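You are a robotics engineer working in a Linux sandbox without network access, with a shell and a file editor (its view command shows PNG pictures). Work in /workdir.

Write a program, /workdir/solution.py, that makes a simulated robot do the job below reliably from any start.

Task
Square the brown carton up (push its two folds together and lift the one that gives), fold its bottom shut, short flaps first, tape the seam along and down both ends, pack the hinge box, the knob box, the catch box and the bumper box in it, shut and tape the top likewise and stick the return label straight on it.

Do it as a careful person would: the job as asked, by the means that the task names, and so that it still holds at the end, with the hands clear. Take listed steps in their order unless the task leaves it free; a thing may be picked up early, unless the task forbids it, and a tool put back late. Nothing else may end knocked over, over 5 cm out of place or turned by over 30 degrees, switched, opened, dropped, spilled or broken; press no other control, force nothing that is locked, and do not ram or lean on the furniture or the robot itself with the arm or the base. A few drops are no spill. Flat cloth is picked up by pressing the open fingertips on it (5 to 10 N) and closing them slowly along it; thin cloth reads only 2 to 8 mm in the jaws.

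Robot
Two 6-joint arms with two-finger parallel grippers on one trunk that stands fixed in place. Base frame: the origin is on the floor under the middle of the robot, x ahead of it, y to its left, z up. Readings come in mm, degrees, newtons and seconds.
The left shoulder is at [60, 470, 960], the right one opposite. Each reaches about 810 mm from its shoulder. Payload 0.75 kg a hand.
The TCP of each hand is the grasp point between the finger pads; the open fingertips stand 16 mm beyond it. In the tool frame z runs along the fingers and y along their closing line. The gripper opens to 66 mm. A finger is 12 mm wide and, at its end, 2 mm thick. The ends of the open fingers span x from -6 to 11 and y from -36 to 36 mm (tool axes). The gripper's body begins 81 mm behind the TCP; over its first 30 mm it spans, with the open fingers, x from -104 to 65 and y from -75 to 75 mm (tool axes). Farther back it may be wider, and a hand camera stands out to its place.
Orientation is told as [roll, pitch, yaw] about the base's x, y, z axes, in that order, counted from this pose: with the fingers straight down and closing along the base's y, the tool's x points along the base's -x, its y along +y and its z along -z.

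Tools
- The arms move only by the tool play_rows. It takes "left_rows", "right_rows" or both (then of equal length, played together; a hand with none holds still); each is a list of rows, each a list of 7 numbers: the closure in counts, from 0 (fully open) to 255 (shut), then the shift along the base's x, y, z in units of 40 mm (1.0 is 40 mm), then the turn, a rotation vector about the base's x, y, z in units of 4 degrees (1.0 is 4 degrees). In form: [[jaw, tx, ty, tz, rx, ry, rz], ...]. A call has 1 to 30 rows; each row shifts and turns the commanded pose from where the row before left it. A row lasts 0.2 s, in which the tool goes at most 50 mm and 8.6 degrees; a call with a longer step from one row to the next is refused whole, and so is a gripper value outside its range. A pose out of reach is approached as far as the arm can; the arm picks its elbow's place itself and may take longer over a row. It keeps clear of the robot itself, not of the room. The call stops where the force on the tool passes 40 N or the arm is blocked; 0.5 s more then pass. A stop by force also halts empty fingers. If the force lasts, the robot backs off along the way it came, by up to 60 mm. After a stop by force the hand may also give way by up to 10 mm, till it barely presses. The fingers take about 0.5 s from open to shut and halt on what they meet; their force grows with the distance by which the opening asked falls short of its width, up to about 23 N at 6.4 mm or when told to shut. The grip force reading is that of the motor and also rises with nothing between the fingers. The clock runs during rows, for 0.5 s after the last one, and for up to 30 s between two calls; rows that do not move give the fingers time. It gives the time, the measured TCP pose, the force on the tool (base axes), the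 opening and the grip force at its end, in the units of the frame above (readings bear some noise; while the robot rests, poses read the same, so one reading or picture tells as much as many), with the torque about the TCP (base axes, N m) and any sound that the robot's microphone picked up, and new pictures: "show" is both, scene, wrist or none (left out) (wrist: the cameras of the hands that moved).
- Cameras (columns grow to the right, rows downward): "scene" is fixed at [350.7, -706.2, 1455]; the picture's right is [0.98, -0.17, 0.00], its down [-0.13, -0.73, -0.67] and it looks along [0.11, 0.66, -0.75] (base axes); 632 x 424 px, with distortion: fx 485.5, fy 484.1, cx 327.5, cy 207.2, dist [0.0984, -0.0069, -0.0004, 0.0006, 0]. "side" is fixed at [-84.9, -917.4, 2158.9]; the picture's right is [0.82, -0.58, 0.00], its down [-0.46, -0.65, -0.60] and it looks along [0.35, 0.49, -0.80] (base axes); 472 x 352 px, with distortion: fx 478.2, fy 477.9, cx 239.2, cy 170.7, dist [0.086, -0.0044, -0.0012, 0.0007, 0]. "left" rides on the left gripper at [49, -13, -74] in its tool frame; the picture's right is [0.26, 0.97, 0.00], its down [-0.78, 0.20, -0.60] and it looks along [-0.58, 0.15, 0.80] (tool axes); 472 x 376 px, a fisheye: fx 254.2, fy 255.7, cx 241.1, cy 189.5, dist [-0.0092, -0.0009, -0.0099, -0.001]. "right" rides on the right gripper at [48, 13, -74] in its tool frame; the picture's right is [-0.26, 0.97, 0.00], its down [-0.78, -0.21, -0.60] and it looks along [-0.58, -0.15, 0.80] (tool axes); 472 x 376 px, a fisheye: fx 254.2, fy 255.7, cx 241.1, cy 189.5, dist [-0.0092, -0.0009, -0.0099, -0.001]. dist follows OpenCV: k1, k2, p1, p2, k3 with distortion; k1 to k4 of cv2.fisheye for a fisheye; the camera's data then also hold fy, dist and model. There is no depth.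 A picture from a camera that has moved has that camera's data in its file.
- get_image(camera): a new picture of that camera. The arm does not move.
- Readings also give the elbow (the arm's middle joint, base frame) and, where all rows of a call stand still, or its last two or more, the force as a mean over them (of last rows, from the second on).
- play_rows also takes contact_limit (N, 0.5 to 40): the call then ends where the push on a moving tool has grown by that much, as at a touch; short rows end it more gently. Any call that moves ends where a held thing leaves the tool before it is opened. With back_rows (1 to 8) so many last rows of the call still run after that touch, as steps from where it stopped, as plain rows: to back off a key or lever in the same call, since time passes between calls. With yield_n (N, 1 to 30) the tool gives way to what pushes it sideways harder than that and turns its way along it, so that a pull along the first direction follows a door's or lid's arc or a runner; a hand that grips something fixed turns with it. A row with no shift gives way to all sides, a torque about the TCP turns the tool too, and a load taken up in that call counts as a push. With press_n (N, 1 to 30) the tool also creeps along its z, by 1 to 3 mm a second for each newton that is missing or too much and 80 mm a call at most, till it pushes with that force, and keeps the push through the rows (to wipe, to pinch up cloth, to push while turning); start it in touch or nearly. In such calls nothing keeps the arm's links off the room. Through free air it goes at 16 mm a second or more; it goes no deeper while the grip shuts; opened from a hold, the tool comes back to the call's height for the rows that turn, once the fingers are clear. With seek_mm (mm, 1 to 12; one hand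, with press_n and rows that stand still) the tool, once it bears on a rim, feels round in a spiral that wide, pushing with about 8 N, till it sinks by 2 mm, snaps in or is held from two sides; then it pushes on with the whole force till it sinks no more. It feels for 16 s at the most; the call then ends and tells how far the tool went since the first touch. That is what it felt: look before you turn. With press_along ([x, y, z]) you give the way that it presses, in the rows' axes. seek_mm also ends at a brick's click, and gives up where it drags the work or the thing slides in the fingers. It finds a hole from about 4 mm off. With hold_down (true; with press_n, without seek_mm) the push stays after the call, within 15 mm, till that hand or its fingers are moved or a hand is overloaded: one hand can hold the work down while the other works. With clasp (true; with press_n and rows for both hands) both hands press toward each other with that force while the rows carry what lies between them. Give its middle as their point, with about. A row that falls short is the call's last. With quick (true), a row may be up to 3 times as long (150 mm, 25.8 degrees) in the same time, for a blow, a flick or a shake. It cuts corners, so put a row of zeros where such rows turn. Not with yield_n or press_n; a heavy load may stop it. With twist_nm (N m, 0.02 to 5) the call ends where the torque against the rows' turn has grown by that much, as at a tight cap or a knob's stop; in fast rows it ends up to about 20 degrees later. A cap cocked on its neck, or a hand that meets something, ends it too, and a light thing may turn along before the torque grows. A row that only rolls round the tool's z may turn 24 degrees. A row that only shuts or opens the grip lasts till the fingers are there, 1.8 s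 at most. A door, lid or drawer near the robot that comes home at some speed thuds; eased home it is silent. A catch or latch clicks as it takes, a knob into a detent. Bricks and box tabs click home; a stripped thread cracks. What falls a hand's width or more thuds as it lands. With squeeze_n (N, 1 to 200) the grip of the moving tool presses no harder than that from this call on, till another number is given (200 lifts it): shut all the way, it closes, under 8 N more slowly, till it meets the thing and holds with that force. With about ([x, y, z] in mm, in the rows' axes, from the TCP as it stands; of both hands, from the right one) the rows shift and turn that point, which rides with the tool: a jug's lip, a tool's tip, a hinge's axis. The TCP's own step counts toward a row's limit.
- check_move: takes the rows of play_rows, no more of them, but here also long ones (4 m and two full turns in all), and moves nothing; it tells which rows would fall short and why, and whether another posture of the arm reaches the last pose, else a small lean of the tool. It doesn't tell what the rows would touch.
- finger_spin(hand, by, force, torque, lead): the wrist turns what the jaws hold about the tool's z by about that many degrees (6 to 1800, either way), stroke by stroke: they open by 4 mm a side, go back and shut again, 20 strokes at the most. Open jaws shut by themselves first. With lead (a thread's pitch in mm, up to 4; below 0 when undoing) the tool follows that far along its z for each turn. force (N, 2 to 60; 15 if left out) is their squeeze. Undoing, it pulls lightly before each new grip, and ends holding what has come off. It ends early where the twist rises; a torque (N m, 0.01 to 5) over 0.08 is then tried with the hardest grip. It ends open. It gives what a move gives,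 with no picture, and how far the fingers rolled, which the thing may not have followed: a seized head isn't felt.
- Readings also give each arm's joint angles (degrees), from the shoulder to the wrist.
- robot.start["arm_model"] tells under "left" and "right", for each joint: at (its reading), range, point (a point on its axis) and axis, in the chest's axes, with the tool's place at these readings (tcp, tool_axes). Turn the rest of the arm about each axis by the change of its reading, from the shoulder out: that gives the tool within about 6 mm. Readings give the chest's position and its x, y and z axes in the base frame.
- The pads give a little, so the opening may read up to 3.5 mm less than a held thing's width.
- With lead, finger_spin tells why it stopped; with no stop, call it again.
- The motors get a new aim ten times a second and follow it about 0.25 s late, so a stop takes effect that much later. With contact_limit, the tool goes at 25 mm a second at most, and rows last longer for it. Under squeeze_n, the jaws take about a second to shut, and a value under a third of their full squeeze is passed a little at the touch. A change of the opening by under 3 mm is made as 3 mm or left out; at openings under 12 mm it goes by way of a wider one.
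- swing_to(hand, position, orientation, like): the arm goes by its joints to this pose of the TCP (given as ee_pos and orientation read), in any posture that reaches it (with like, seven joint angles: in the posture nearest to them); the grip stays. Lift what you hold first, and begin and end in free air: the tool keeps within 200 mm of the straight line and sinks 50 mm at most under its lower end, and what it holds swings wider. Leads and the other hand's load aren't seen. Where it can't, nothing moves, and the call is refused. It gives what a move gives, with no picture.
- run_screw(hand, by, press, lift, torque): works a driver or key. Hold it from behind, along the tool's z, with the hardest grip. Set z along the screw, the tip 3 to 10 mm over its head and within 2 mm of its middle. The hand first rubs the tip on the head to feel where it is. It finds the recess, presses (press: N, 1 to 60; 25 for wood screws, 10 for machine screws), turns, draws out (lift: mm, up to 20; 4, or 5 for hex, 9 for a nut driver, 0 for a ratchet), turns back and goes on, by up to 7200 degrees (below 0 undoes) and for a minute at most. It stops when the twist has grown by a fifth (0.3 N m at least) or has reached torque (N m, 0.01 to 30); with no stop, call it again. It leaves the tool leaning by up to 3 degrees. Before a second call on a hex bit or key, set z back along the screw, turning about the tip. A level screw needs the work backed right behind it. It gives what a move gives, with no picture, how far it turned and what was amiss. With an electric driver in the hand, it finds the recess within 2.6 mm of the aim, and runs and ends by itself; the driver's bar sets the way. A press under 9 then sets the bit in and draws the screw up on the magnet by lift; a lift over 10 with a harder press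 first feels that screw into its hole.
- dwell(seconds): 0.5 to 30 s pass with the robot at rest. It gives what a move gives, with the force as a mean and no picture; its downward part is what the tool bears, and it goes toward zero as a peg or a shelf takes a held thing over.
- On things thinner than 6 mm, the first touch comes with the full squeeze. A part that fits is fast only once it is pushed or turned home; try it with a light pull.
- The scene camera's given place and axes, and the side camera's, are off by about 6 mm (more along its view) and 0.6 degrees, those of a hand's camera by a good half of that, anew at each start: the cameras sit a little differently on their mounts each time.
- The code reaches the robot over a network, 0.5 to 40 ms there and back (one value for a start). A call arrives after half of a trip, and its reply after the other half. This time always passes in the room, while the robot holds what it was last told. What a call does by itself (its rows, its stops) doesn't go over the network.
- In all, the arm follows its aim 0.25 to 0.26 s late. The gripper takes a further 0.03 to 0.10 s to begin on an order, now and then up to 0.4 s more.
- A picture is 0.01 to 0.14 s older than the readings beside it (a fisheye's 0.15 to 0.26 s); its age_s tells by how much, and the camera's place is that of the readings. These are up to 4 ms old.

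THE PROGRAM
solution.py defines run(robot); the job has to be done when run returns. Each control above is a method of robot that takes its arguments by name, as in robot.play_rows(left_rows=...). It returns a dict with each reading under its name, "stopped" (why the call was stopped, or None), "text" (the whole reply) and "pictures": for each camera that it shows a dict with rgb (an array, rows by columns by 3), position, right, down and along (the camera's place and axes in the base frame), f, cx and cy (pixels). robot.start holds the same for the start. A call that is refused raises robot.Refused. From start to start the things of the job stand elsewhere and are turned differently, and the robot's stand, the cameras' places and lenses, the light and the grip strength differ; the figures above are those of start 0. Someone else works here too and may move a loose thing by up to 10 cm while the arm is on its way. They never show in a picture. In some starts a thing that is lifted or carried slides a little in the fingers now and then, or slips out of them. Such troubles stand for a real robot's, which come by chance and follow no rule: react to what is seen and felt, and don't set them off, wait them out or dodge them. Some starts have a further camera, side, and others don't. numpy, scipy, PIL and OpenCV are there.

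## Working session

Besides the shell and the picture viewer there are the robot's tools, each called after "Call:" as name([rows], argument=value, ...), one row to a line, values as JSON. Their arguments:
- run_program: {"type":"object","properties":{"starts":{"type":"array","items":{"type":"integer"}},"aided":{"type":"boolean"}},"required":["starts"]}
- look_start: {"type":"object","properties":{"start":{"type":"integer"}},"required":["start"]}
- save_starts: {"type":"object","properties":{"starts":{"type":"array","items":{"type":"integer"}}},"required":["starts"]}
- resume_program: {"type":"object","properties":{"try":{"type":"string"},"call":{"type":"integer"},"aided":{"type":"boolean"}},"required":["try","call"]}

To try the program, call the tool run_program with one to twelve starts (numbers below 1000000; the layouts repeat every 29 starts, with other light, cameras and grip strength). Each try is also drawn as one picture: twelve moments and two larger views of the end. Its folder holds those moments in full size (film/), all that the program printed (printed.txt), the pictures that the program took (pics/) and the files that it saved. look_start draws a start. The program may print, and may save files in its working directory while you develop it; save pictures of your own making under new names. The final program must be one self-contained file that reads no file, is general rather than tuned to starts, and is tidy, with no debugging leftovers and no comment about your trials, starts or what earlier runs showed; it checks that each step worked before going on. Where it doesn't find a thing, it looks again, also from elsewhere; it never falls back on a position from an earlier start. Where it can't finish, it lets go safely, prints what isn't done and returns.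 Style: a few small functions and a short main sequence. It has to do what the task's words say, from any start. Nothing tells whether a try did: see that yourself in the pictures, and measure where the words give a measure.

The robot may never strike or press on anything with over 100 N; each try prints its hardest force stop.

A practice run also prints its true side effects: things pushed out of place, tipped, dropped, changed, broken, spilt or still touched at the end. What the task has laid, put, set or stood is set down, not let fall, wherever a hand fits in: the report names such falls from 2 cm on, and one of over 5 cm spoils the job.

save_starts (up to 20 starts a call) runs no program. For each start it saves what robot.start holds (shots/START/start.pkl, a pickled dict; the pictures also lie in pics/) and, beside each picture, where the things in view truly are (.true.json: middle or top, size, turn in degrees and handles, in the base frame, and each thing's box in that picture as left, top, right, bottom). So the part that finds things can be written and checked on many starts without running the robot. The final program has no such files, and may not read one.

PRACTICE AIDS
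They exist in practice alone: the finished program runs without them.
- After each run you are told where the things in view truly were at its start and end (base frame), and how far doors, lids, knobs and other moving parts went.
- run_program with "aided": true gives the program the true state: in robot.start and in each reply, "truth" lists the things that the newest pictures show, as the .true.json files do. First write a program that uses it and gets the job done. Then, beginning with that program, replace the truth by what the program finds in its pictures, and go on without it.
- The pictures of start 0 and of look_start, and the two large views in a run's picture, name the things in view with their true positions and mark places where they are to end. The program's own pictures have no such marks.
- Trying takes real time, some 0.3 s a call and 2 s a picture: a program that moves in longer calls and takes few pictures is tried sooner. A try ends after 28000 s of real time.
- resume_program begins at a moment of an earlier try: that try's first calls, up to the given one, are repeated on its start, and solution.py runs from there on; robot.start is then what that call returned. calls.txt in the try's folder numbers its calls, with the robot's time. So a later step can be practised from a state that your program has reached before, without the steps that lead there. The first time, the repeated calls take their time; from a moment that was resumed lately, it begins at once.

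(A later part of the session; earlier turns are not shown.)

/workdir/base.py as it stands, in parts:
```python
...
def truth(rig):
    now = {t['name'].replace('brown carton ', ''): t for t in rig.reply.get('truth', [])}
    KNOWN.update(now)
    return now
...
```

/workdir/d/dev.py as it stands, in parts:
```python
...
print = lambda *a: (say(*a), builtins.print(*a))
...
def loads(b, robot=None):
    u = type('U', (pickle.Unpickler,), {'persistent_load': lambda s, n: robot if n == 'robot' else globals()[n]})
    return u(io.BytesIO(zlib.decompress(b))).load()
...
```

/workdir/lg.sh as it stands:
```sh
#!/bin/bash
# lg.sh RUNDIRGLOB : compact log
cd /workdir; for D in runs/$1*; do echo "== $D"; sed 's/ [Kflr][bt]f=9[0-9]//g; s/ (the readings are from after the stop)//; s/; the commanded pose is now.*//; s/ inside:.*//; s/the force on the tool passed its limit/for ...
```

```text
truly, parts that move: brown carton left bottom flap turns from 90 (shut) to 0 (open) degrees: 0 at the start, 0 to 158.6 on the way, 89.7 at the end; brown carton front bottom flap turns from 90 (shut) to 0 (open) degrees: 0 at the start, -1.4 to 90.6 on the way, 90 at the end; brown carton left wall turns from 90 (shut) to 0 (open) degrees: 2 at the start, 2 to 134 on the way, 87.5 at the end; brown carton back bottom flap turns from 90 (shut) to 0 (open) degrees: 0 at the start, -12.3 to 90.6 on the way, 90 at the end; brown carton right bottom flap turns from 90 (shut) to 0 (open) degrees: -0 at the start, -0.7 to 161.2 on the way, 89.7 at the end; brown carton left top flap turns from 90 (shut) to 0 (open) degrees: 0 at the start, 0 to 146.3 on the way, 90 at the end; brown carton back wall turns from 90 (shut) to 0 (open) degrees: 178 at the start, 46 to 178 on the way, 92.5 at the end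; brown carton front top flap turns from 90 (shut) to 0 (open) degrees: 0 at the start, -91.7 to 90.3 on the way, 90.3 at the end
Trying again: a move was stopped: stopped in row 4 (left hand): the held thing left the tool; the commanded pose is now the measured one.
The carton is packed, taped and labelled.

start 43: the program ran to its end; ended at 1133 s after 606 calls; force stops 1, the hardest at 48 N; side effects: none; picture: runs/118_start43/film.png
truly, at the start (base frame, mm): brown carton middle [458.0, -7.0, 742.0], turned -94.0 degrees; hinge box middle [306.0, 136.0, 755.0], turned -89.0 degrees; brown carton inside top [413.0, -4.0, 818.0], turned -94.0 degrees; knob box middle [482.0, 251.0, 760.0], turned -111.0 degrees; catch box middle [328.0, 253.0, 754.0], turned -74.0 degrees; bumper box middle [385.0, 160.0, 752.0], turned -125.0 degrees; return label middle [610.0, 183.0, 815.0], turned -94.0 degrees; brown carton back bottom flap middle [358.0, -150.0, 751.0], turned to 0.0 degrees (shut 90.0, open 0.0); brown carton right bottom flap middle [359.0, -185.0, 744.0], turned to -0.0 degrees (shut 90.0, open 0.0); brown carton front bottom flap middle [369.0, -1.0, 742.0], turned to 0.0 degrees (shut 90.0, open 0.0); brown carton back wall middle [446.0, -157.0, 751.0], turned to 178.0 degrees (shut 90.0, open 0.0); brown carton left bottom flap middle [376.0, 34.0, 748.0], turned to 0.0 degrees (shut 90.0, open 0.0); brown carton right wall middle [444.0, -192.0, 744.0], turned to 2.0 degrees (shut 90.0, open 0.0); brown carton left wall middle [460.0, 28.0, 748.0], turned to 2.0 degrees (shut 90.0, open 0.0); label feeder middle [636.0, 181.0, 777.0], turned -94.0 degrees; brown carton back top flap middle [535.0, -164.0, 751.0],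 turned to 0.0 degrees (shut 90.0, open 0.0)
truly, at the end (base frame, mm): brown carton middle [460.0, -130.0, 792.0], turned -47.0 degrees; return label middle [435.0, -163.0, 845.0], turned -135.0 degrees; brown carton back top flap middle [378.0, -211.0, 843.0], turned to 90.0 degrees (shut 90.0, open 0.0); brown carton right top flap middle [455.0, -237.0, 839.0], turned to 90.0 degrees (shut 90.0, open 0.0); brown carton back wall middle [350.0, -237.0, 792.0], turned to 91.0 degrees (shut 90.0, open 0.0); brown carton right wall middle [482.0, -265.0, 792.0], turned to 89.0 degrees (shut 90.0, open 0.0); brown carton front top flap middle [433.0, -156.0, 843.0], turned to 90.3 degrees (shut 90.0, open 0.0); blue tape gun middle [477.0, -440.0, 769.0], turned -18.0 degrees; brown carton left top flap middle [355.0, -129.0, 839.0], turned to 90.0 degrees (shut 90.0, open 0.0); brown carton left wall middle [329.0, -102.0, 792.0], turned to 89.0 degrees (shut 90.0, open 0.0); label feeder middle [636.0, 181.0, 777.0], turned -94.0 degrees
truly, parts that move: brown carton back bottom flap turns from 90 (shut) to 0 (open) degrees: 0 at the start, -11.8 to 91 on the way, 90 at the end; brown carton right bottom flap turns from 90 (shut) to 0 (open) degrees: -0 at the start, -0 to 161.8 on the way, 89.7 at the end; brown carton front bottom flap turns from 90 (shut) to 0 (open) degrees: 0 at the start, -1.3 to 91 on the way, 90 at the end; brown carton back wall turns from 90 (shut) to 0 (open) degrees: 178 at the start, 45 to 178 on the way, 91 at the end; brown carton left bottom flap turns from 90 (shut) to 0 (open) degrees: 0 at the start, 0 to 160.9 on the way, 89.7 at the end; brown carton right wall turns from 90 (shut) to 0 (open) degrees: 2 at the start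, 2 to 135 on the way, 89 at the end; brown carton left wall turns from 90 (shut) to 0 (open) degrees: 2 at the start, 2 to 135 on the way, 89 at the end; brown carton back top flap turns from 90 (shut) to 0 (open) degrees: 0 at the start, -2.2 to 90.4 on the way, 90 at the end
Trying again: a move was stopped: stopped in row 4 (right hand): the held thing left the tool; the commanded pose is now the measured one.
Trying again: a move was stopped: stopped in row 4 (right hand): the held thing left the tool; the commanded pose is now the measured one.
The carton is packed, taped and labelled.

start 44: the program ran to its end; ended at 1072 s after 586 calls; force stops 0; side effects: none; picture: runs/118_start44/film.png
truly, at the start (base frame, mm): brown carton middle [428.0, -33.0, 742.0], turned -80.0 degrees; hinge box middle [375.0, 179.0, 755.0], turned -167.0 degrees; brown carton inside top [384.0, -40.0, 818.0], turned -80.0 degrees; knob box middle [308.0, 296.0, 760.0], turned -29.0 degrees; catch box middle [534.0, 162.0, 754.0], turned 122.0 degrees; bumper box middle [419.0, 286.0, 752.0], turned -36.0 degrees; return label middle [530.0, 322.0, 815.0], turned -93.0 degrees; brown carton left bottom flap middle [338.0, -13.0, 748.0], turned to 0.0 degrees (shut 90.0, open 0.0); brown carton front bottom flap middle [340.0, -48.0, 742.0], turned to 0.0 degrees (shut 90.0, open 0.0); brown carton left wall middle [421.0, 2.0, 748.0], turned to 2.0 degrees (shut 90.0, open 0.0); brown carton back bottom flap middle [366.0, -196.0, 751.0], turned to 0.0 degrees (shut 90.0, open 0.0); brown carton back wall middle [454.0, -180.0, 751.0], turned to 178.0 degrees (shut 90.0, open 0.0); brown carton left top flap middle [505.0, 17.0, 748.0], turned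 to 0.0 degrees (shut 90.0, open 0.0); brown carton front top flap middle [515.0, -17.0, 742.0], turned to 0.0 degrees (shut 90.0, open 0.0); label feeder middle [556.0, 320.0, 777.0], turned -93.0 degrees; brown carton right bottom flap middle [376.0, -230.0, 744.0], turned to -0.0 degrees (shut 90.0, open 0.0)
truly, at the end (base frame, mm): brown carton middle [467.0, -125.0, 792.0], turned -47.0 degrees; return label middle [445.0, -154.0, 845.0], turned -136.0 degrees; brown carton back top flap middle [387.0, -208.0, 843.0], turned to 90.1 degrees (shut 90.0, open 0.0); brown carton right top flap middle [462.0, -234.0, 839.0], turned to 90.3 degrees (shut 90.0, open 0.0); brown carton back wall middle [359.0, -234.0, 792.0], turned to 92.5 degrees (shut 90.0, open 0.0); blue tape gun middle [454.0, -469.0, 769.0], turned 19.0 degrees; brown carton right wall middle [489.0, -261.0, 792.0], turned to 87.5 degrees (shut 90.0, open 0.0); brown carton front top flap middle [439.0, -151.0, 843.0], turned to 90.3 degrees (shut 90.0, open 0.0); brown carton left top flap middle [364.0, -124.0, 839.0], turned to 90.0 degrees (shut 90.0, open 0.0); label feeder middle [556.0, 320.0, 777.0], turned -93.0 degrees; brown carton left wall middle [337.0, -97.0, 792.0], turned to 87.5 degrees (shut 90.0, open 0.0)
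truly, parts that move: brown carton left bottom flap turns from 90 (shut) to 0 (open) degrees: 0 at the start, 0 to 157.3 on the way, 89.7 at the end; brown carton front bottom flap turns from 90 (shut) to 0 (open) degrees: 0 at the start, -0.1 to 90.6 on the way, 90 at the end; brown carton left wall turns from 90 (shut) to 0 (open) degrees: 2 at the start, 2 to 135 on the way, 87.5 at the end; brown carton back bottom flap turns from 90 (shut) to 0 (open) degrees: 0 at the start, -11.6 to 90.7 on the way, 90 at the end; brown carton back wall turns from 90 (shut) to 0 (open) degrees: 178 at the start, 45 to 178 on the way, 92.5 at the end; brown carton left top flap turns from 90 (shut) to 0 (open) degrees: 0 at the start, 0 to 145.2 on the way, 90 at the end; brown carton front top flap turns from 90 (shut) to 0 (open) degrees: 0 at the start, -90.5 to 90.4 on the way, 90.3 at the end; brown carton right bottom flap turns from 90 (shut) to 0 (open) degrees: -0 at the start, -0 to 161.1 on the way, 89.7 at the end
Trying again: a move was stopped: stopped in row 17 (left hand): the held thing left the tool; the commanded pose is now the measured one.
The carton is packed, taped and labelled.

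start 45: the program ran to its end; ended at 1103 s after 598 calls; force stops 0; side effects: none; picture: runs/118_start45/film.png
truly, at the start (base frame, mm): brown carton middle [363.0, -314.0, 742.0], turned -68.0 degrees; hinge box middle [572.0, -130.0, 755.0], turned 54.0 degrees; brown carton inside top [322.0, -331.0, 818.0], turned -68.0 degrees; knob box middle [420.0, -51.0, 760.0], turned 133.0 degrees; catch box middle [406.0, 128.0, 754.0], turned -17.0 degrees; bumper box middle [292.0, -99.0, 752.0], turned 52.0 degrees; return label middle [530.0, 22.0, 815.0], turned -102.0 degrees; brown carton back wall middle [420.0, -453.0, 751.0], turned to 178.0 degrees (shut 90.0, open 0.0); brown carton back bottom flap middle [338.0, -487.0, 751.0], turned to 0.0 degrees (shut 90.0, open 0.0); brown carton back top flap middle [503.0, -419.0, 751.0], turned to 0.0 degrees (shut 90.0, open 0.0); brown carton left wall middle [350.0, -282.0, 748.0], turned to 2.0 degrees (shut 90.0, open 0.0); brown carton front bottom flap middle [281.0, -348.0, 742.0], turned to 0.0 degrees (shut 90.0, open 0.0); brown carton left bottom flap middle [271.0, -314.0, 748.0], turned to 0.0 degrees (shut 90.0, open 0.0); brown carton front top flap middle [445.0, -280.0, 742.0], turned to 0.0 degrees (shut 90.0, open 0.0); brown carton left top flap middle [428.0, -249.0, 748.0], turned to 0.0 degrees (shut 90.0, open 0.0); blue tape gun middle [402.0, -708.0, 769.0], turned 5.0 degrees
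truly, at the end (base frame, mm): brown carton middle [596.0, -445.0, 792.0], turned -13.0 degrees; knob box middle [611.0, -511.0, 766.0], turned -103.0 degrees; bumper box middle [674.0, -503.0, 759.0], turned 84.0 degrees; return label middle [530.0, 22.0, 815.0], turned -102.0 degrees; brown carton left top flap middle [511.0, -503.0, 840.0], turned to 88.4 degrees (shut 90.0, open 0.0); brown carton left wall middle [473.0, -496.0, 792.0], turned to 87.7 degrees (shut 90.0, open 0.0); brown carton front top flap middle [590.0, -471.0, 871.0], turned to 43.6 degrees (shut 90.0, open 0.0); brown carton back top flap middle [573.0, -575.0, 874.0], turned to 34.8 degrees (shut 90.0, open 0.0); blue tape gun middle [367.0, -669.0, 769.0], turned 106.0 degrees; brown carton back wall middle [568.0, -596.0, 792.0], turned to 92.3 degrees (shut 90.0, open 0.0); brown carton right top flap middle [654.0, -538.0, 840.0], turned to 88.9 degrees (shut 90.0, open 0.0); label feeder middle [556.0, 17.0, 777.0], turned -102.0 degrees; brown carton right bottom flap middle [654.0, -538.0, 745.0], turned to 89.7 degrees (shut 90.0, open 0.0)
truly, parts that move: brown carton back wall turns from 90 (shut) to 0 (open) degrees: 178 at the start, 46.1 to 178 on the way, 92.3 at the end; brown carton back bottom flap turns from 90 (shut) to 0 (open) degrees: 0 at the start, -9.2 to 90.8 on the way, 90 at the end; brown carton back top flap turns from 90 (shut) to 0 (open) degrees: 0 at the start, -2.3 to 90.3 on the way, 34.8 at the end; brown carton left wall turns from 90 (shut) to 0 (open) degrees: 2 at the start, 2 to 133.9 on the way, 87.7 at the end; brown carton front bottom flap turns from 90 (shut) to 0 (open) degrees: 0 at the start, -1.5 to 90.8 on the way, 90 at the end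; brown carton left bottom flap turns from 90 (shut) to 0 (open) degrees: 0 at the start, 0 to 158.7 on the way, 89.8 at the end; brown carton front top flap turns from 90 (shut) to 0 (open) degrees: 0 at the start, -83.3 to 90.3 on the way, 43.6 at the end; brown carton left top flap turns from 90 (shut) to 0 (open) degrees: 0 at the start, 0 to 145.6 on the way, 88.4 at the end
Trying again: a move was stopped: stopped in row 4 (right hand): the arm was blocked; the commanded pose is now the measured one.
Trying again: the carton is not seen standing.
Trying again: the carton is not seen standing.
Gave up because the carton is not seen standing. Not done: shut and tape the top, stick the label on.
```

```bash
cd /workdir; W=190 ./lg.sh 118_start28 | grep -v ' rd \|held \|!! hands' | tail -60
```

```text
   there catch 26 9
  #283 pick l catch True w43.2 ('in tool', '-3,-2,13', 't', 0)
[carry catch] #287 t=520  ftf=-49 lw=87 carton:452,-91,792 y-50 t90
   there catch 35 0
  #295 pick r catch True w43.2 ('in tool', '12,1,7', 't', 0)
   packed catch c:1656 b:0 h:0 k:0
[pack_box catch] #314 t=565  ftf=-49 lw=87 carton:451,-90,792 y-50 t90
   there bumper 35 0
  #322 pick l bumper True w38.0 ('in tool', '-6,-2,10', 't', 1)
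[carry bumper] #326 t=589  ftf=-49 lw=87 carton:451,-90,792 y-50 t90
   there bumper 35 0
  #334 pick r bumper True w38.0 ('in tool', '10,2,9', 't', 0)
   packed bumper c:1604 b:968 h:0 k:0
[pack_box bumper] #350 t=628  ftf=-49 lw=87 carton:452,-89,792 y-50 t90
   there hinge 28 6
  #358 pick l hinge True w49.4 ('in tool', '-3,-1,14', 't', 0)
[carry hinge] #362 t=653  ftf=-49 lw=87 carton:452,-89,792 y-50 t90
   there hinge 32 0
  #370 pick r hinge True w49.4 ('in tool', '20,2,5', 't', 0)
   packed hinge c:1464 b:980 h:2280 k:0
[pack_box hinge] #389 t=698  ftf=-49 lw=87 carton:454,-87,792 y-50 t90
   there knob 12 23
  #394 pick l knob False w66.0 ('in tool', '-58,-3,62', 't', 0)
  #396 pick l knob False w66.0 ('in tool', '-62,1,155', 't', 0)
   there knob 20 15
  #403 pick l knob True w51.4 ('in tool', '-3,-3,18', 't', 0)
[carry knob] #407 t=730  ftf=-49 lw=87 carton:454,-87,792 y-50 t90
   there knob 31 3
  #415 pick r knob True w51.2 ('in tool', '22,2,14', 't', 0)
   packed knob c:1428 b:1036 h:2296 k:2392
[pack_box knob] #429 t=763  ftf=-49 lw=87 carton:454,-87,792 y-50 t90
[fold_short_flaps] #454 t=822  ftf=-49 ltf=73 lw=87 carton:445,-35,792 y-52 t90
   stiff r 0 -7,-58,148 3,-27,6  Ktf=15 ftf=4 ltf=73 lw=88 rtf=89 carton:453,-35,792 y-48 t87
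   stiff r 2 -8,-57,148 2,-28,7  Ktf=15 ftf=4 ltf=73 lw=88 rtf=89 carton:453,-34,792 y-48 t87
  #466 STOP ['fold_stiff_flap:9', 'fold_long_flaps:14'] row 7 (right hand): force at 50 N; the commande
  FAILED fold_long_flaps a move was stopped: row 7 (right hand): force at 50 N
[fold_long_flaps] #466 t=847  ftf=4 ltf=73 lw=88 rtf=89 carton:480,-16,792 y-46 t90
Trying again: a move was stopped: row 7 (right hand): force at 50 N
   stiff r 0 -3,-58,149 3,-23,4  Ktf=12 ftf=7 ltf=73 lw=89 rtf=89 carton:462,-37,792 y-50 t87
   stiff r 2 -4,-57,148 1,-23,4  Ktf=12 ftf=7 ltf=73 lw=89 rtf=89 carton:462,-37,792 y-50 t86
   stiff r 4 -1,-56,149 2,-22,6  Ktf=12 ftf=7 ltf=73 lw=89 rtf=89 carton:463,-36,792 y-49 t86
  #495 STOP ['fold_stiff_flap:9', 'fold_long_flaps:14'] row 7 (right hand): force at 50 N; the commande
  FAILED fold_long_flaps a move was stopped: row 7 (right hand): force at 50 N
[fold_long_flaps] #495 t=904  ftf=7 ltf=73 lw=89 rtf=89 carton:486,-20,792 y-48 t90
Trying again: a move was stopped: row 7 (right hand): force at 50 N
   stiff r 0 -4,-62,145 2,-24,5  Ktf=8 ftf=11 ltf=73 lw=90 rtf=89 carton:455,-40,792 y-48 t86
   stiff r 2 -4,-62,145 2,-23,5  Ktf=8 ftf=11 ltf=73 lw=90 rtf=89 carton:455,-40,792 y-48 t86
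   stiff r 4 -3,-61,145 0,-24,5  Ktf=8 ftf=11 ltf=74 lw=90 rtf=89 carton:455,-40,792 y-48 t86
   stiff r 6 -3,-61,146 2,-24,4  Ktf=9 ftf=12 ltf=74 lw=90 rtf=89 carton:456,-39,792 y-48 t85
  #525 STOP ['fold_stiff_flap:9', 'fold_long_flaps:14'] row 8 (right hand): force at 45 N; the commande
  FAILED fold_long_flaps a move was stopped: row 8 (right hand): force at 45 N
[fold_long_flaps] #525 t=961  ftf=13 ltf=74 lw=91 rtf=89 carton:477,-25,792 y-48 t90
Trying again: a move was stopped: row 8 (right hand): force at 45 N
   stiff r 0 -3,-59,147 2,-22,4  Ktf=6 ftf=13 ltf=73 lw=91 rtf=89 carton:462,-35,792 y-48 t85
   stiff r 2 -1,-58,147 2,-22,4  Ktf=6 ftf=13 ltf=73 lw=91 rtf=89 carton:463,-34,792 y-48 t85
   stiff r 4 -1,-57,147 1,-22,4  Ktf=6 ftf=13 ltf=73 lw=91 rtf=89 carton:463,-34,792 y-47 t85
  #554 STOP ['fold_stiff_flap:9', 'fold_long_flaps:14'] row 7 (right hand): force at 43 N; the commande
  FAILED fold_long_flaps a move was stopped: row 7 (right hand): force at 43 N
[fold_long_flaps] #554 t=1016  ftf=10 ltf=72 lw=91 rtf=89 carton:485,-18,792 y-46 t90
Gave up because a move was stopped: row 7 (right hand): force at 43 N
```

```bash
cd /workdir && W=210 ./lg.sh 118_start45 | tail -52
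```

```text
   there hinge 30 0
  #397 pick r hinge True w49.7 ('in tool', '20,-1,4', 't', 0)
   packed hinge c:1400 b:1168 h:2088 k:0
[pack_box hinge] #416 t=760  ftf=-47 lw=88 carton:457,-98,792 y-50 t90
   there knob 29 5
  #424 pick l knob True w51.5 ('in tool', '-7,-3,21', 't', 0)
[carry knob] #428 t=784  ftf=-47 lw=88 carton:457,-98,792 y-50 t90
   there knob 32 1
  #436 pick r knob True w51.7 ('in tool', '22,-0,11', 't', 0)
   packed knob c:1360 b:1200 h:2188 k:2372
[pack_box knob] #450 t=814  ftf=-47 lw=88 carton:457,-98,792 y-50 t90
  #463 !! hands (99, 0) slack (0, 'l', 1)
[fold_short_flaps] #475 t=873  ftf=-47 ltf=88 lw=88 rtf=89 carton:434,-41,792 y-52 t90
  #482 !! hands (99, 0) slack (-1, 'r', 2)
  #483 !! hands (55, 6) slack (-1, 'r', 0)
  #484 !! hands (89, 0) slack (0, 'r', 0)
   stiff r 0 -2,-51,154 1,-10,4  Ktf=23 lw=88 carton:439,-35,792 y-50 t90
  #486 !! hands (19, 3) slack (0, 'r', 2)
  #488 !! hands (11, 0) slack (0, 'r', 0)
[fold_long_flaps] #488 t=918  Ktf=53 ftf=53 ltf=89 lw=88 rtf=89 carton:439,-35,792 y-50 t90
[take_gun] #503 t=949  Ktf=53 ftf=53 ltf=89 lw=88 rtf=89 carton:439,-35,792 y-50 t90
   held -5.0,-2.5,-2.4,-0.3 0.88/58 240,-33,1 a46
   held 0.5,-2.0,-0.3,0.0 0.86/67 241,-33,-2 a45
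   -145,-50,-12  rd -141,1,-40 #515 tr -135,2,-37 p-12 s0 y1 h 173,-39,165 g 239,-38,-6 a45 F 6,-6,-6 w22
   -145,-50,-12  rd -145,0,-48 #517 tr -142,1,-46 p-11 s0 y1 h 172,-37,165 g 238,-38,-5 a45 F 1,-2,-2 w22
  #518 roll:2 {'heard': 'rip, snap, rip'}
   -126,-38,-12,6,0,13 ripsnaprip rd -84,15,-22 #519 tr -125,6,-40 p-9 s-2 y-1 h 182,12,160 g 240,-38,-6 a47 F -3,-0,-7 w26
   -126,-24,-12,8,0,13 rip rd -77,15,-5 #521 tr -127,1,-27 p-8 s-2 y-3 h 186,21,156 g 241,-38,-6 a48 F -2,-3,-6 w27
   -126,-10,-12,8,0,13 rip rd -75,15,13 #523 tr -126,0,-9 p-8 s-2 y-3 h 186,23,155 g 240,-38,-7 a48 F -3,-2,-8 w27
   -126,26,-5  rd -124,-2,21 #525 tr -124,21,16 p-4 s6 y1 h 161,-33,185 g 244,-39,-9 a39 F -4,2,-6 w22
   held 7.1,-5.4,-9.3,-0.1 0.66/37 248,-33,-7 a36
   -105,23,2  rd -105,-1,18 #528 tr -106,-11,21 p3 s-3 y1 h 161,-33,186 g 245,-37,-11 a38 F -1,2,-8 w22
   -105,23,2  rd -105,-0,25 #530 tr -106,-11,28 p3 s-3 y1 h 161,-33,185 g 245,-37,-10 a39 F 0,-1,-8 w22
   -105,14,5,0,9,-1  rd -119,-9,4 #532 tr -118,-24,8 p7 s-6 y-1 h 164,-34,183 g 245,-36,-11 a39 F -6,9,3 w22
   -66,14,6,0,9,-2  rd -91,-12,7 #534 tr -111,-23,11 p14 s-5 y1 h 163,-12,188 g 246,-36,-12 a38 F -7,7,3 w23
   90,14,10,0,9,-4  rd 51,-19,-2 #538 tr -94,-32,17 p29 s-17 y-37 h 189,23,167 g 250,-34,-13 a44 F -9,-4,-12 w27
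  FAILED lay_tape the tape does not follow the seam
[lay_tape] #538 t=992  Ktf=33 ftf=77 ltf=89 lw=88 rtf=89 carton:466,-59,792 y-23 t89
  #545 STOP ['put_gun:9', 'tape:20'] row 4 (right hand): the arm was blocked
  FAILED put_gun a move was stopped: row 4 (right hand): the arm was blocked
[put_gun] #545 t=1013  Ktf=34 ftf=53 ltf=130 lw=88 rtf=89 carton:596,-445,792 y-13 t90
Trying again: a move was stopped: row 4 (right hand): the arm was blocked
  #552 withdraw:11 {'heard': 'snap, thud'}
  #558_57 upright  None err False 0.01/0 0,103,0,-46,90,0
  #563_58 upright  None err False 0.01/1 0,103,0,0,-0,90
Trying again: the carton is not seen standing.
  #573_59 upright  None err False 0.01/0 0,103,0,-0,-1,0
  #578_60 upright  None err False 0.00/0 -0,103,0,0,0,0
Trying again: the carton is not seen standing.
  #588_61 upright  None err False 0.00/0 0,103,0,-46,90,0
  #593_62 upright  None err False 0.00/0 0,103,0,-46,90,0
Gave up because the carton is not seen standing. Not done: shut and tape the top, stick the label on.
```

```bash
cd /workdir && ls runs/118_start45/pics | tail -40 | tr '\n' ' '; echo; cat mont.py; cat tq.py | head -40
```

```text
601_left.json 601_left.png 602_right.json 602_right.png 603_scene.json 603_scene.png 604_side.json 604_side.png 611_left.json 611_left.png 612_right.json 612_right.png 613_scene.json 613_scene.png 614_side.json 614_side.png 616_left.json 616_left.png 617_right.json 617_right.png 618_scene.json 618_scene.png 619_side.json 619_side.png 626_left.json 626_left.png 627_right.json 627_right.png 628_scene.json 628_scene.png 629_side.json 629_side.png 631_left.json 631_left.png 632_right.json 632_right.png 633_scene.json 633_scene.png 634_side.json 634_side.png 
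import sys,cv2,numpy as np,glob
# mont.py out cols scale files...   (hand pictures are turned upright)
out,cols,sc=sys.argv[1],int(sys.argv[2]),float(sys.argv[3]); fs=sys.argv[4:]
ims=[]
for f in fs:
    im=cv2.imread(f)
    if im is None: continue
    if 'left' in f.split('/')[-1] or 'right' in f.split('/')[-1]: im=cv2.rotate(im,cv2.ROTATE_180)
    im=cv2.resize(im,None,fx=sc,fy=sc,interpolation=cv2.INTER_CUBIC if sc>1 else cv2.INTER_AREA)
    cv2.putText(im,f.split('/')[-1][:-4],(3,14),0,0.5,(0,0,0),3);cv2.putText(im,f.split('/')[-1][:-4],(3,14),0,0.5,(0,255,255),1)
    ims.append(im)
H=max(i.shape[0] for i in ims);W=max(i.shape[1] for i in ims)
ims=[cv2.copyMakeBorder(i,0,H-i.shape[0],0,W-i.shape[1],0) for i in ims]
while len(ims)%cols: ims.append(ims[0]*0)
cv2.imwrite(out,np.vstack([np.hstack(ims[i:i+cols]) for i in range(0,len(ims),cols)]))
import sys,glob,re
for D in sorted(glob.glob('runs/'+sys.argv[1]+'*'),key=lambda d:int(d.split('start')[1])):
    if len(sys.argv)>2 and D.split('start')[1] not in sys.argv[2:]: continue
    row=[]; print('==',D[5:])
    for l in open(D+'/log.txt'):
        m=re.match(r' +([-0-9,]+) (\S*) rd (\S+) #(\d+) tr (\S+) .* a(-?\d+) F \S+ w(\d+)',l)
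        if m:
            a=m[1].split(','); h=m[2].replace('rip','r').replace('snap','S')
            if len(a)>3 or h or a[0]=='144': row.append(f"{a[0]},{a[1]}>{m[5]}{h}")
        elif l.startswith('[lay_tape]') : print('  ',l.split()[1],' '.join(row)); row=[]
        elif 'FAILED lay_tape' in l: row.append('FAIL '+l[18:60].strip())
        elif l.startswith('   tape'): print('      ',[min(map(int,p.split(','))) for p in l[8:].split('|')])
```

```bash
cd /workdir && python3 tq.py 118 2>&1 | cut -c1-230 | head -70
```

```text
== 118_start25
   #204 -126,-38>-124,8,-35r -126,-24>-125,5,-21 -126,-17>-125,5,-14r -105,14>-105,1,13r -66,14>-69,1,14r 90,14>92,-4,13rrr 144,0>148,-2,6 126,-26>126,4,-34r 126,-51>126,4,-64r
       [65, 89, 35]
   #529 -126,-38>-126,9,-27r -126,-24>-127,7,-19 -126,-20>-126,6,-14r -105,14>-104,1,13r -66,14>-65,-1,13r 90,14>98,2,14rrr 144,0>150,7,5 126,-27>125,9,-38r 126,-51>125,7,-65rSr
       [71, 92, 39]
== 118_start27
   #217 -126,-38>-126,-2,-40r -126,-24>-126,6,-27r -126,-14>-126,6,-14r -105,14>-124,1,-8r -105,14>-92,7,14 -66,14>-59,4,13r 90,14>104,-1,13rrr 144,0>162,-3,2 126,-28>126,1,-24r 126,-51>127,0,-51
       [67, 89, 2]
       [67, 87, 4]
   #329 -126,-38>-125,-5,-46r -126,-24>-126,-7,-33r -126,-8>-127,-7,-16 -105,14>-105,-4,13r -66,14>-78,-5,12r 90,14>80,3,12rrr 144,0>148,3,-9r 126,-29>126,8,-35r 126,-51>126,6,-61r
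       [65, 86, 26]
   #656 -126,-38>-125,3,-42rSr -126,-24>-125,2,-33r -126,-7>-126,-1,-15r -105,14>-106,-0,13r -66,14>-71,-4,13r 90,14>87,1,13rr 144,0>146,2,-0r 126,-28>125,2,-36r 126,-51>125,-0,-61rSr
       [54, 86, 37]
== 118_start28
   #216 -126,-38>-125,9,-45r -126,-24>-126,6,-30r -126,-7>-126,6,-13r -105,14>-107,10,13r -66,14>-71,7,13r 90,14>96,6,14rrr 144,0>144,12,4 126,-28>126,-4,-31r 126,-51>126,-5,-57r
       [64, 89, 37]
== 118_start29
   #189 -126,-38>-125,3,-35r -126,-24>-126,-1,-23 -126,-14>-125,-1,-11 -105,14>-97,6,13r -66,14>-63,3,13r 90,14>100,0,13rrr 144,0>156,3,-4 126,-23>127,10,-32r 126,-51>128,11,-64r
       [69, 86, 34]
   #493 -126,-38>-127,-1,-41rSr -126,-24>-126,-1,-26r -126,-11>-125,-4,-14 -105,14>-97,2,13r -66,14>-64,-1,13r 90,14>98,4,13rrr 144,0>156,4,-5 126,-23>127,5,-24r 126,-51>126,3,-55
       [68, 86, 21]
== 118_start34
   #237 -126,-38>-125,2,-40r -126,-24>-125,-3,-27r -126,-9>-125,-3,-11r -105,14>-102,-8,13r -66,14>-68,-10,13r 90,14>96,-13,13rrr 144,0>148,-7,-0 126,-28>125,-3,-22r 126,-51>126,-5,-50r
       [44, 85, 26]
   #541 -126,-38>-127,0,-40rSrSr -126,-24>-125,-3,-28r -126,-7>-126,-4,-13r -105,14>-101,-8,14r -66,14>-66,-10,13r 90,14>93,-3,13rrr 144,0>152,2,-4 126,-28>126,-4,-21r 126,-51>127,-5,-48r
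       [46, 80, 25]
== 118_start35
   #207 -126,-38>-125,3,-40r -126,-24>-125,2,-27r -126,-14>-125,3,-16r -105,14>-100,7,13r -66,14>-66,3,13r 90,14>96,1,13rrr 144,0>148,-1,-2 126,-24>128,-11,-44r 126,-51>127,-9,-72
       [72, 86, 27]
   #515 -126,-38>-126,7,-46rSr -126,-24>-127,3,-38r -126,-5>-125,3,-20 -105,14>-101,4,13r -66,14>-67,2,13r 90,14>91,6,13rrr 144,0>147,7,-3 126,-23>127,-6,-45r 126,-51>128,-7,-75
       [77, 85, 35]
== 118_start40
   #188 -126,-38>-124,10,-40r -126,-24>-126,8,-27r -126,-10>-124,6,-13r -105,14>-103,12,13r -66,14>-70,7,13r 90,14>92,4,13rrr 144,0>149,5,-2 126,-28>126,-1,-31r 126,-51>126,-1,-57r
       [32, 88, 28]
   #496 -126,-38>-127,11,-40rSr -126,-24>-126,10,-28r -126,-9>-127,7,-12r -105,14>-101,7,13r -66,14>-70,6,13r 90,14>91,13,13rrr 144,0>149,12,1 126,-28>126,4,-38r 126,-51>126,3,-64rSr
       [25, 87, 32]
== 118_start41
   #173 -126,-38>-126,5,-41r -126,-24>-124,2,-26r -126,-12>-126,1,-15r -105,14>-106,2,13r -66,14>-76,-0,13r 90,14>86,-2,13rrr 144,0>144,-1,-5r 126,-23>128,2,-45r 126,-51>128,1,-79
       [60, 84, 24]
   #483 -126,-38>-126,4,-45rSr -126,-24>-126,-2,-32r -126,-8>-126,-4,-19 -105,14>-103,-5,14r -66,14>-69,-4,14r 90,14>83,4,13rrr 144,0>149,7,-5r 126,-23>127,9,-39r 126,-51>126,9,-69Sr
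       [64, 84, 34]
== 118_start42
   #232 -126,-38>-126,4,-34r -126,-24>-126,-1,-20 -126,-16>-126,0,-12r -105,14>-101,2,14r -66,14>-67,0,13r 90,14>95,0,13rrr 144,0>147,1,-2 126,-28>125,-8,-36r 126,-51>126,-8,-64r
       [68, 90, 30]
   #542 -126,-38>-126,6,-41r -126,-24>-125,2,-28r -126,-7>-127,2,-13r -105,14>-100,11,14r -66,14>-67,8,14r 90,14>97,13,14rrr 144,0>149,14,-3 126,-28>126,-6,-41r 126,-51>126,-8,-66Sr
       [66, 85, 37]
== 118_start43
   #171 -126,-38>-124,-2,-42r -126,-24>-123,-2,-27r -126,-10>-126,-3,-12r -105,14>-104,3,13r -66,14>-70,-1,13r 90,14>89,2,13rrr 144,0>149,1,-2r 126,-28>126,-4,-33r 126,-51>125,-6,-61r
       [21, 89, 20]
   #533 -126,-38>-126,8,-41r -126,-24>-125,4,-28r -126,-8>-126,5,-13r -105,14>-105,-1,14r -66,14>-69,-5,14r 90,14>94,-1,13rrr 144,0>149,-1,-4 126,-28>126,-9,-27r 126,-51>126,-8,-56rSr
       [33, 84, 29]
== 118_start44
   #148 -126,-38>-125,7,-39r -126,-24>-125,4,-25r -126,-10>-125,4,-10r -105,14>-107,-1,13r -66,14>-71,-3,13r 90,14>90,-3,13rrr 144,0>144,-3,-4r 126,-28>126,-3,-29r 126,-51>126,-4,-58r
       [61, 86, 18]
   #513 -126,-38>-126,3,-40r -126,-24>-126,1,-26r -126,-10>-126,1,-14r -105,14>-101,-8,13r -66,14>-68,-8,13r 90,14>94,-1,13rrr 144,0>149,1,-5 126,-28>126,-4,-33r 126,-51>126,-4,-60rSr
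       [65, 82, 27]
== 118_start45
   #243 -126,-38>-125,3,-42r -126,-24>-126,-0,-29r -126,-8>-125,0,-12r -105,14>-103,-6,14r -66,14>-70,-10,14r 90,14>97,-14,14rrr 144,0>144,-11,-3 126,-23>127,-4,-31r 126,-51>128,-7,-63r
       [62, 84, 23]
   #538 -126,-38>-125,6,-40rSr -126,-24>-127,1,-27r -126,-10>-126,0,-9r -105,14>-118,-24,8 -66,14>-111,-23,11 90,14>-94,-32,17 FAIL the tape does not follow the seam
```

```bash
cd /workdir && P=runs/118_start45/pics; ls $P | awk -F_ '$1>=545 && $1<=582' | grep png | tr '\n' ' '; python3 - <<'E'
import json
for l in open('runs/118_start45/truth.jsonl'):
    r=json.loads(l)
    if 519<=r['call']<=546:
        T={t['name'].replace('brown carton ',''):t for t in (r['truth'] or [])}
        print(r['call'],r['fn'],r['where'][:2],r['cam'],r['heard'],r.get('right_ee_pos'),r.get('right_orientation'),r.get('right_gripper_width'),{k[:9]:round(t['now']) for k,t in T.items() if 'top flap' in k})
E
```

```text
546_left.png 547_scene.png 548_side.png 553_right.png 555_right.png 557_right.png 559_right.png 561_right.png 563_right.png 565_right.png 566_right.png 568_right.png 570_right.png 572_right.png 574_right.png 578_right.png 519 get_image ['gun_look:1', 'roll:3'] right None None None None {'right top': 90, 'front top': 90, 'back top ': 90, 'left top ': 90}
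520 play_rows ['roll:2', 'tape_up:9'] None rip [275.3, 67.4, 1049.9] [-29.6, -39.6, 60.9] 26.6 {'right top': 90, 'front top': 90, 'back top ': 90, 'left top ': 90}
521 get_image ['gun_look:1', 'roll:3'] right None None None None {'right top': 90, 'front top': 90, 'back top ': 90, 'left top ': 90}
522 play_rows ['roll:2', 'tape_up:11'] None rip [275.8, 66.8, 1066.9] [-30.0, -39.4, 61.2] 26.8 {'right top': 90, 'front top': 90, 'back top ': 90, 'left top ': 90}
523 get_image ['gun_look:1', 'roll:3'] right None None None None {'right top': 90, 'front top': 90, 'back top ': 90, 'left top ': 90}
524 play_rows ['roll:2', 'mount_top:3'] None None [272.5, 45.9, 1100.4] [-8.7, -42.8, 47.7] 21.8 {'right top': 90, 'front top': 90, 'back top ': 90, 'left top ': 90}
525 get_image ['gun_look:1', 'roll:3'] right None None None None {'right top': 90, 'front top': 90, 'back top ': 90, 'left top ': 90}
526 get_image ['see_held_gun:2', 'mount_top:4'] right None None None None {'right top': 90, 'front top': 90, 'back top ': 90, 'left top ': 90}
527 play_rows ['roll:2', 'steer:4'] None None [309.2, 11.8, 1111.3] [2.3, -34.3, 41.1] 21.8 {'right top': 90, 'front top': 90, 'back top ': 90, 'left top ': 90}
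528 get_image ['gun_look:1', 'roll:3'] right None None None None {'right top': 90, 'front top': 90, 'back top ': 90, 'left top ': 90}
529 play_rows ['roll:2', 'steer:4'] None None [309.0, 11.2, 1118.0] [2.5, -34.5, 40.9] 21.8 {'right top': 90, 'front top': 90, 'back top ': 90, 'left top ': 90}
530 get_image ['gun_look:1', 'roll:3'] right None None None None {'right top': 90, 'front top': 90, 'back top ': 90, 'left top ': 90}
531 play_rows ['roll:2', 'mount_top:6'] None None [312.0, 8.9, 1098.3] [7.2, -32.3, 37.6] 21.8 {'right top': 90, 'front top': 90, 'back top ': 90, 'left top ': 90}
532 get_image ['gun_look:1', 'roll:3'] right None None None None {'right top': 90, 'front top': 90, 'back top ': 90, 'left top ': 90}
533 play_rows ['roll:2', 'lay_tape:9'] None None [334.5, -20.8, 1101.1] [9.8, -31.9, 35.2] 22.7 {'right top': 90, 'front top': 90, 'back top ': 90, 'left top ': 90}
534 get_image ['gun_look:1', 'roll:3'] right None None None None {'right top': 90, 'front top': 90, 'back top ': 90, 'left top ': 90}
535 play_rows ['lay_tape:10', 'tape:15'] None None [335.4, -22.1, 1099.9] [9.3, -31.9, 35.8] 22.9 {'front top': 55, 'left top ': 89, 'right top': 89, 'back top ': 53}
536 play_rows ['lay_tape:11', 'tape:15'] None None [336.2, -22.6, 1100.2] [9.3, -31.9, 35.9] 22.9 {'front top': 90, 'left top ': 90, 'right top': 90, 'back top ': 53}
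537 play_rows ['roll:2', 'lay_tape:12'] None None [440.4, -141.5, 1091.6] [15.8, -30.2, 32.3] 26.6 {'front top': 77, 'left top ': 89, 'back top ': 33, 'right top': 89}
538 get_image ['gun_look:1', 'roll:3'] right None None None None {'front top': 77, 'left top ': 89, 'back top ': 33, 'right top': 89}
539 play_rows ['leave_carton:4', 'tape:17'] None None [279.7, -182.4, 1138.8] [2.1, -34.8, 41.0] 23.0 {'front top': 72, 'left top ': 89, 'right top': 89, 'back top ': 6}
540 play_rows ['leave_carton:5', 'tape:17'] None None [280.8, -185.0, 1138.2] [1.0, -34.7, 41.9] 22.7 {'front top': 53, 'left top ': 89, 'right top': 89, 'back top ': 17}
541 play_rows ['hang_gun:4', 'put_gun:7'] None None [466.4, -502.0, 1061.0] [9.9, -49.2, 31.0] 37.1 {'front top': 53, 'back top ': 20, 'left top ': 127, 'right top': 89}
542 play_rows ['hang_gun:5', 'put_gun:7'] None None [467.9, -522.3, 1056.3] [8.0, -49.7, 32.7] 41.0 {'front top': 53, 'back top ': 17, 'left top ': 125, 'right top': 89}
543 play_rows ['hang_gun:6', 'put_gun:7'] None None [468.2, -522.6, 1056.2] [7.9, -49.7, 32.8] 41.0 {'front top': 53, 'back top ': 17, 'left top ': 125, 'right top': 89}
544 play_rows ['put_gun:8', 'tape:20'] None None [464.0, -721.5, 1022.6] [16.9, -70.4, -10.8] 41.8 {'back top ': 30, 'left top ': 115, 'front top': 53, 'right top': 89}
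545 play_rows ['put_gun:9', 'tape:20'] None None [444.2, -731.7, 996.4] [38.6, -67.0, -35.6] 40.1 {'back top ': 34, 'left top ': 130, 'front top': 53, 'right top': 89}
546 play_rows ['withdraw:11', 'persist:12'] None None [444.8, -731.8, 997.3] [38.6, -67.0, -35.6] 39.1 {'back top ': 34, 'left top ': 128, 'front top': 53, 'right top': 89}
```

```bash
cd /workdir && P=runs/118_start45/pics; python3 mont.py v/a.png 4 0.9 $P/557_right.png $P/561_right.png $P/563_right.png $P/565_right.png $P/566_right.png $P/570_right.png $P/572_right.png $P/574_right.png $P/578_right.png $P/547_scene.png; ls runs/118_start45/film
```

```text
00_0s.png
01_82s.png
02_170s.png
03_233s.png
04_386s.png
05_528s.png
06_665s.png
07_801s.png
08_921s.png
09_1050s.png
10_1074s.png
11_1103s.png
```

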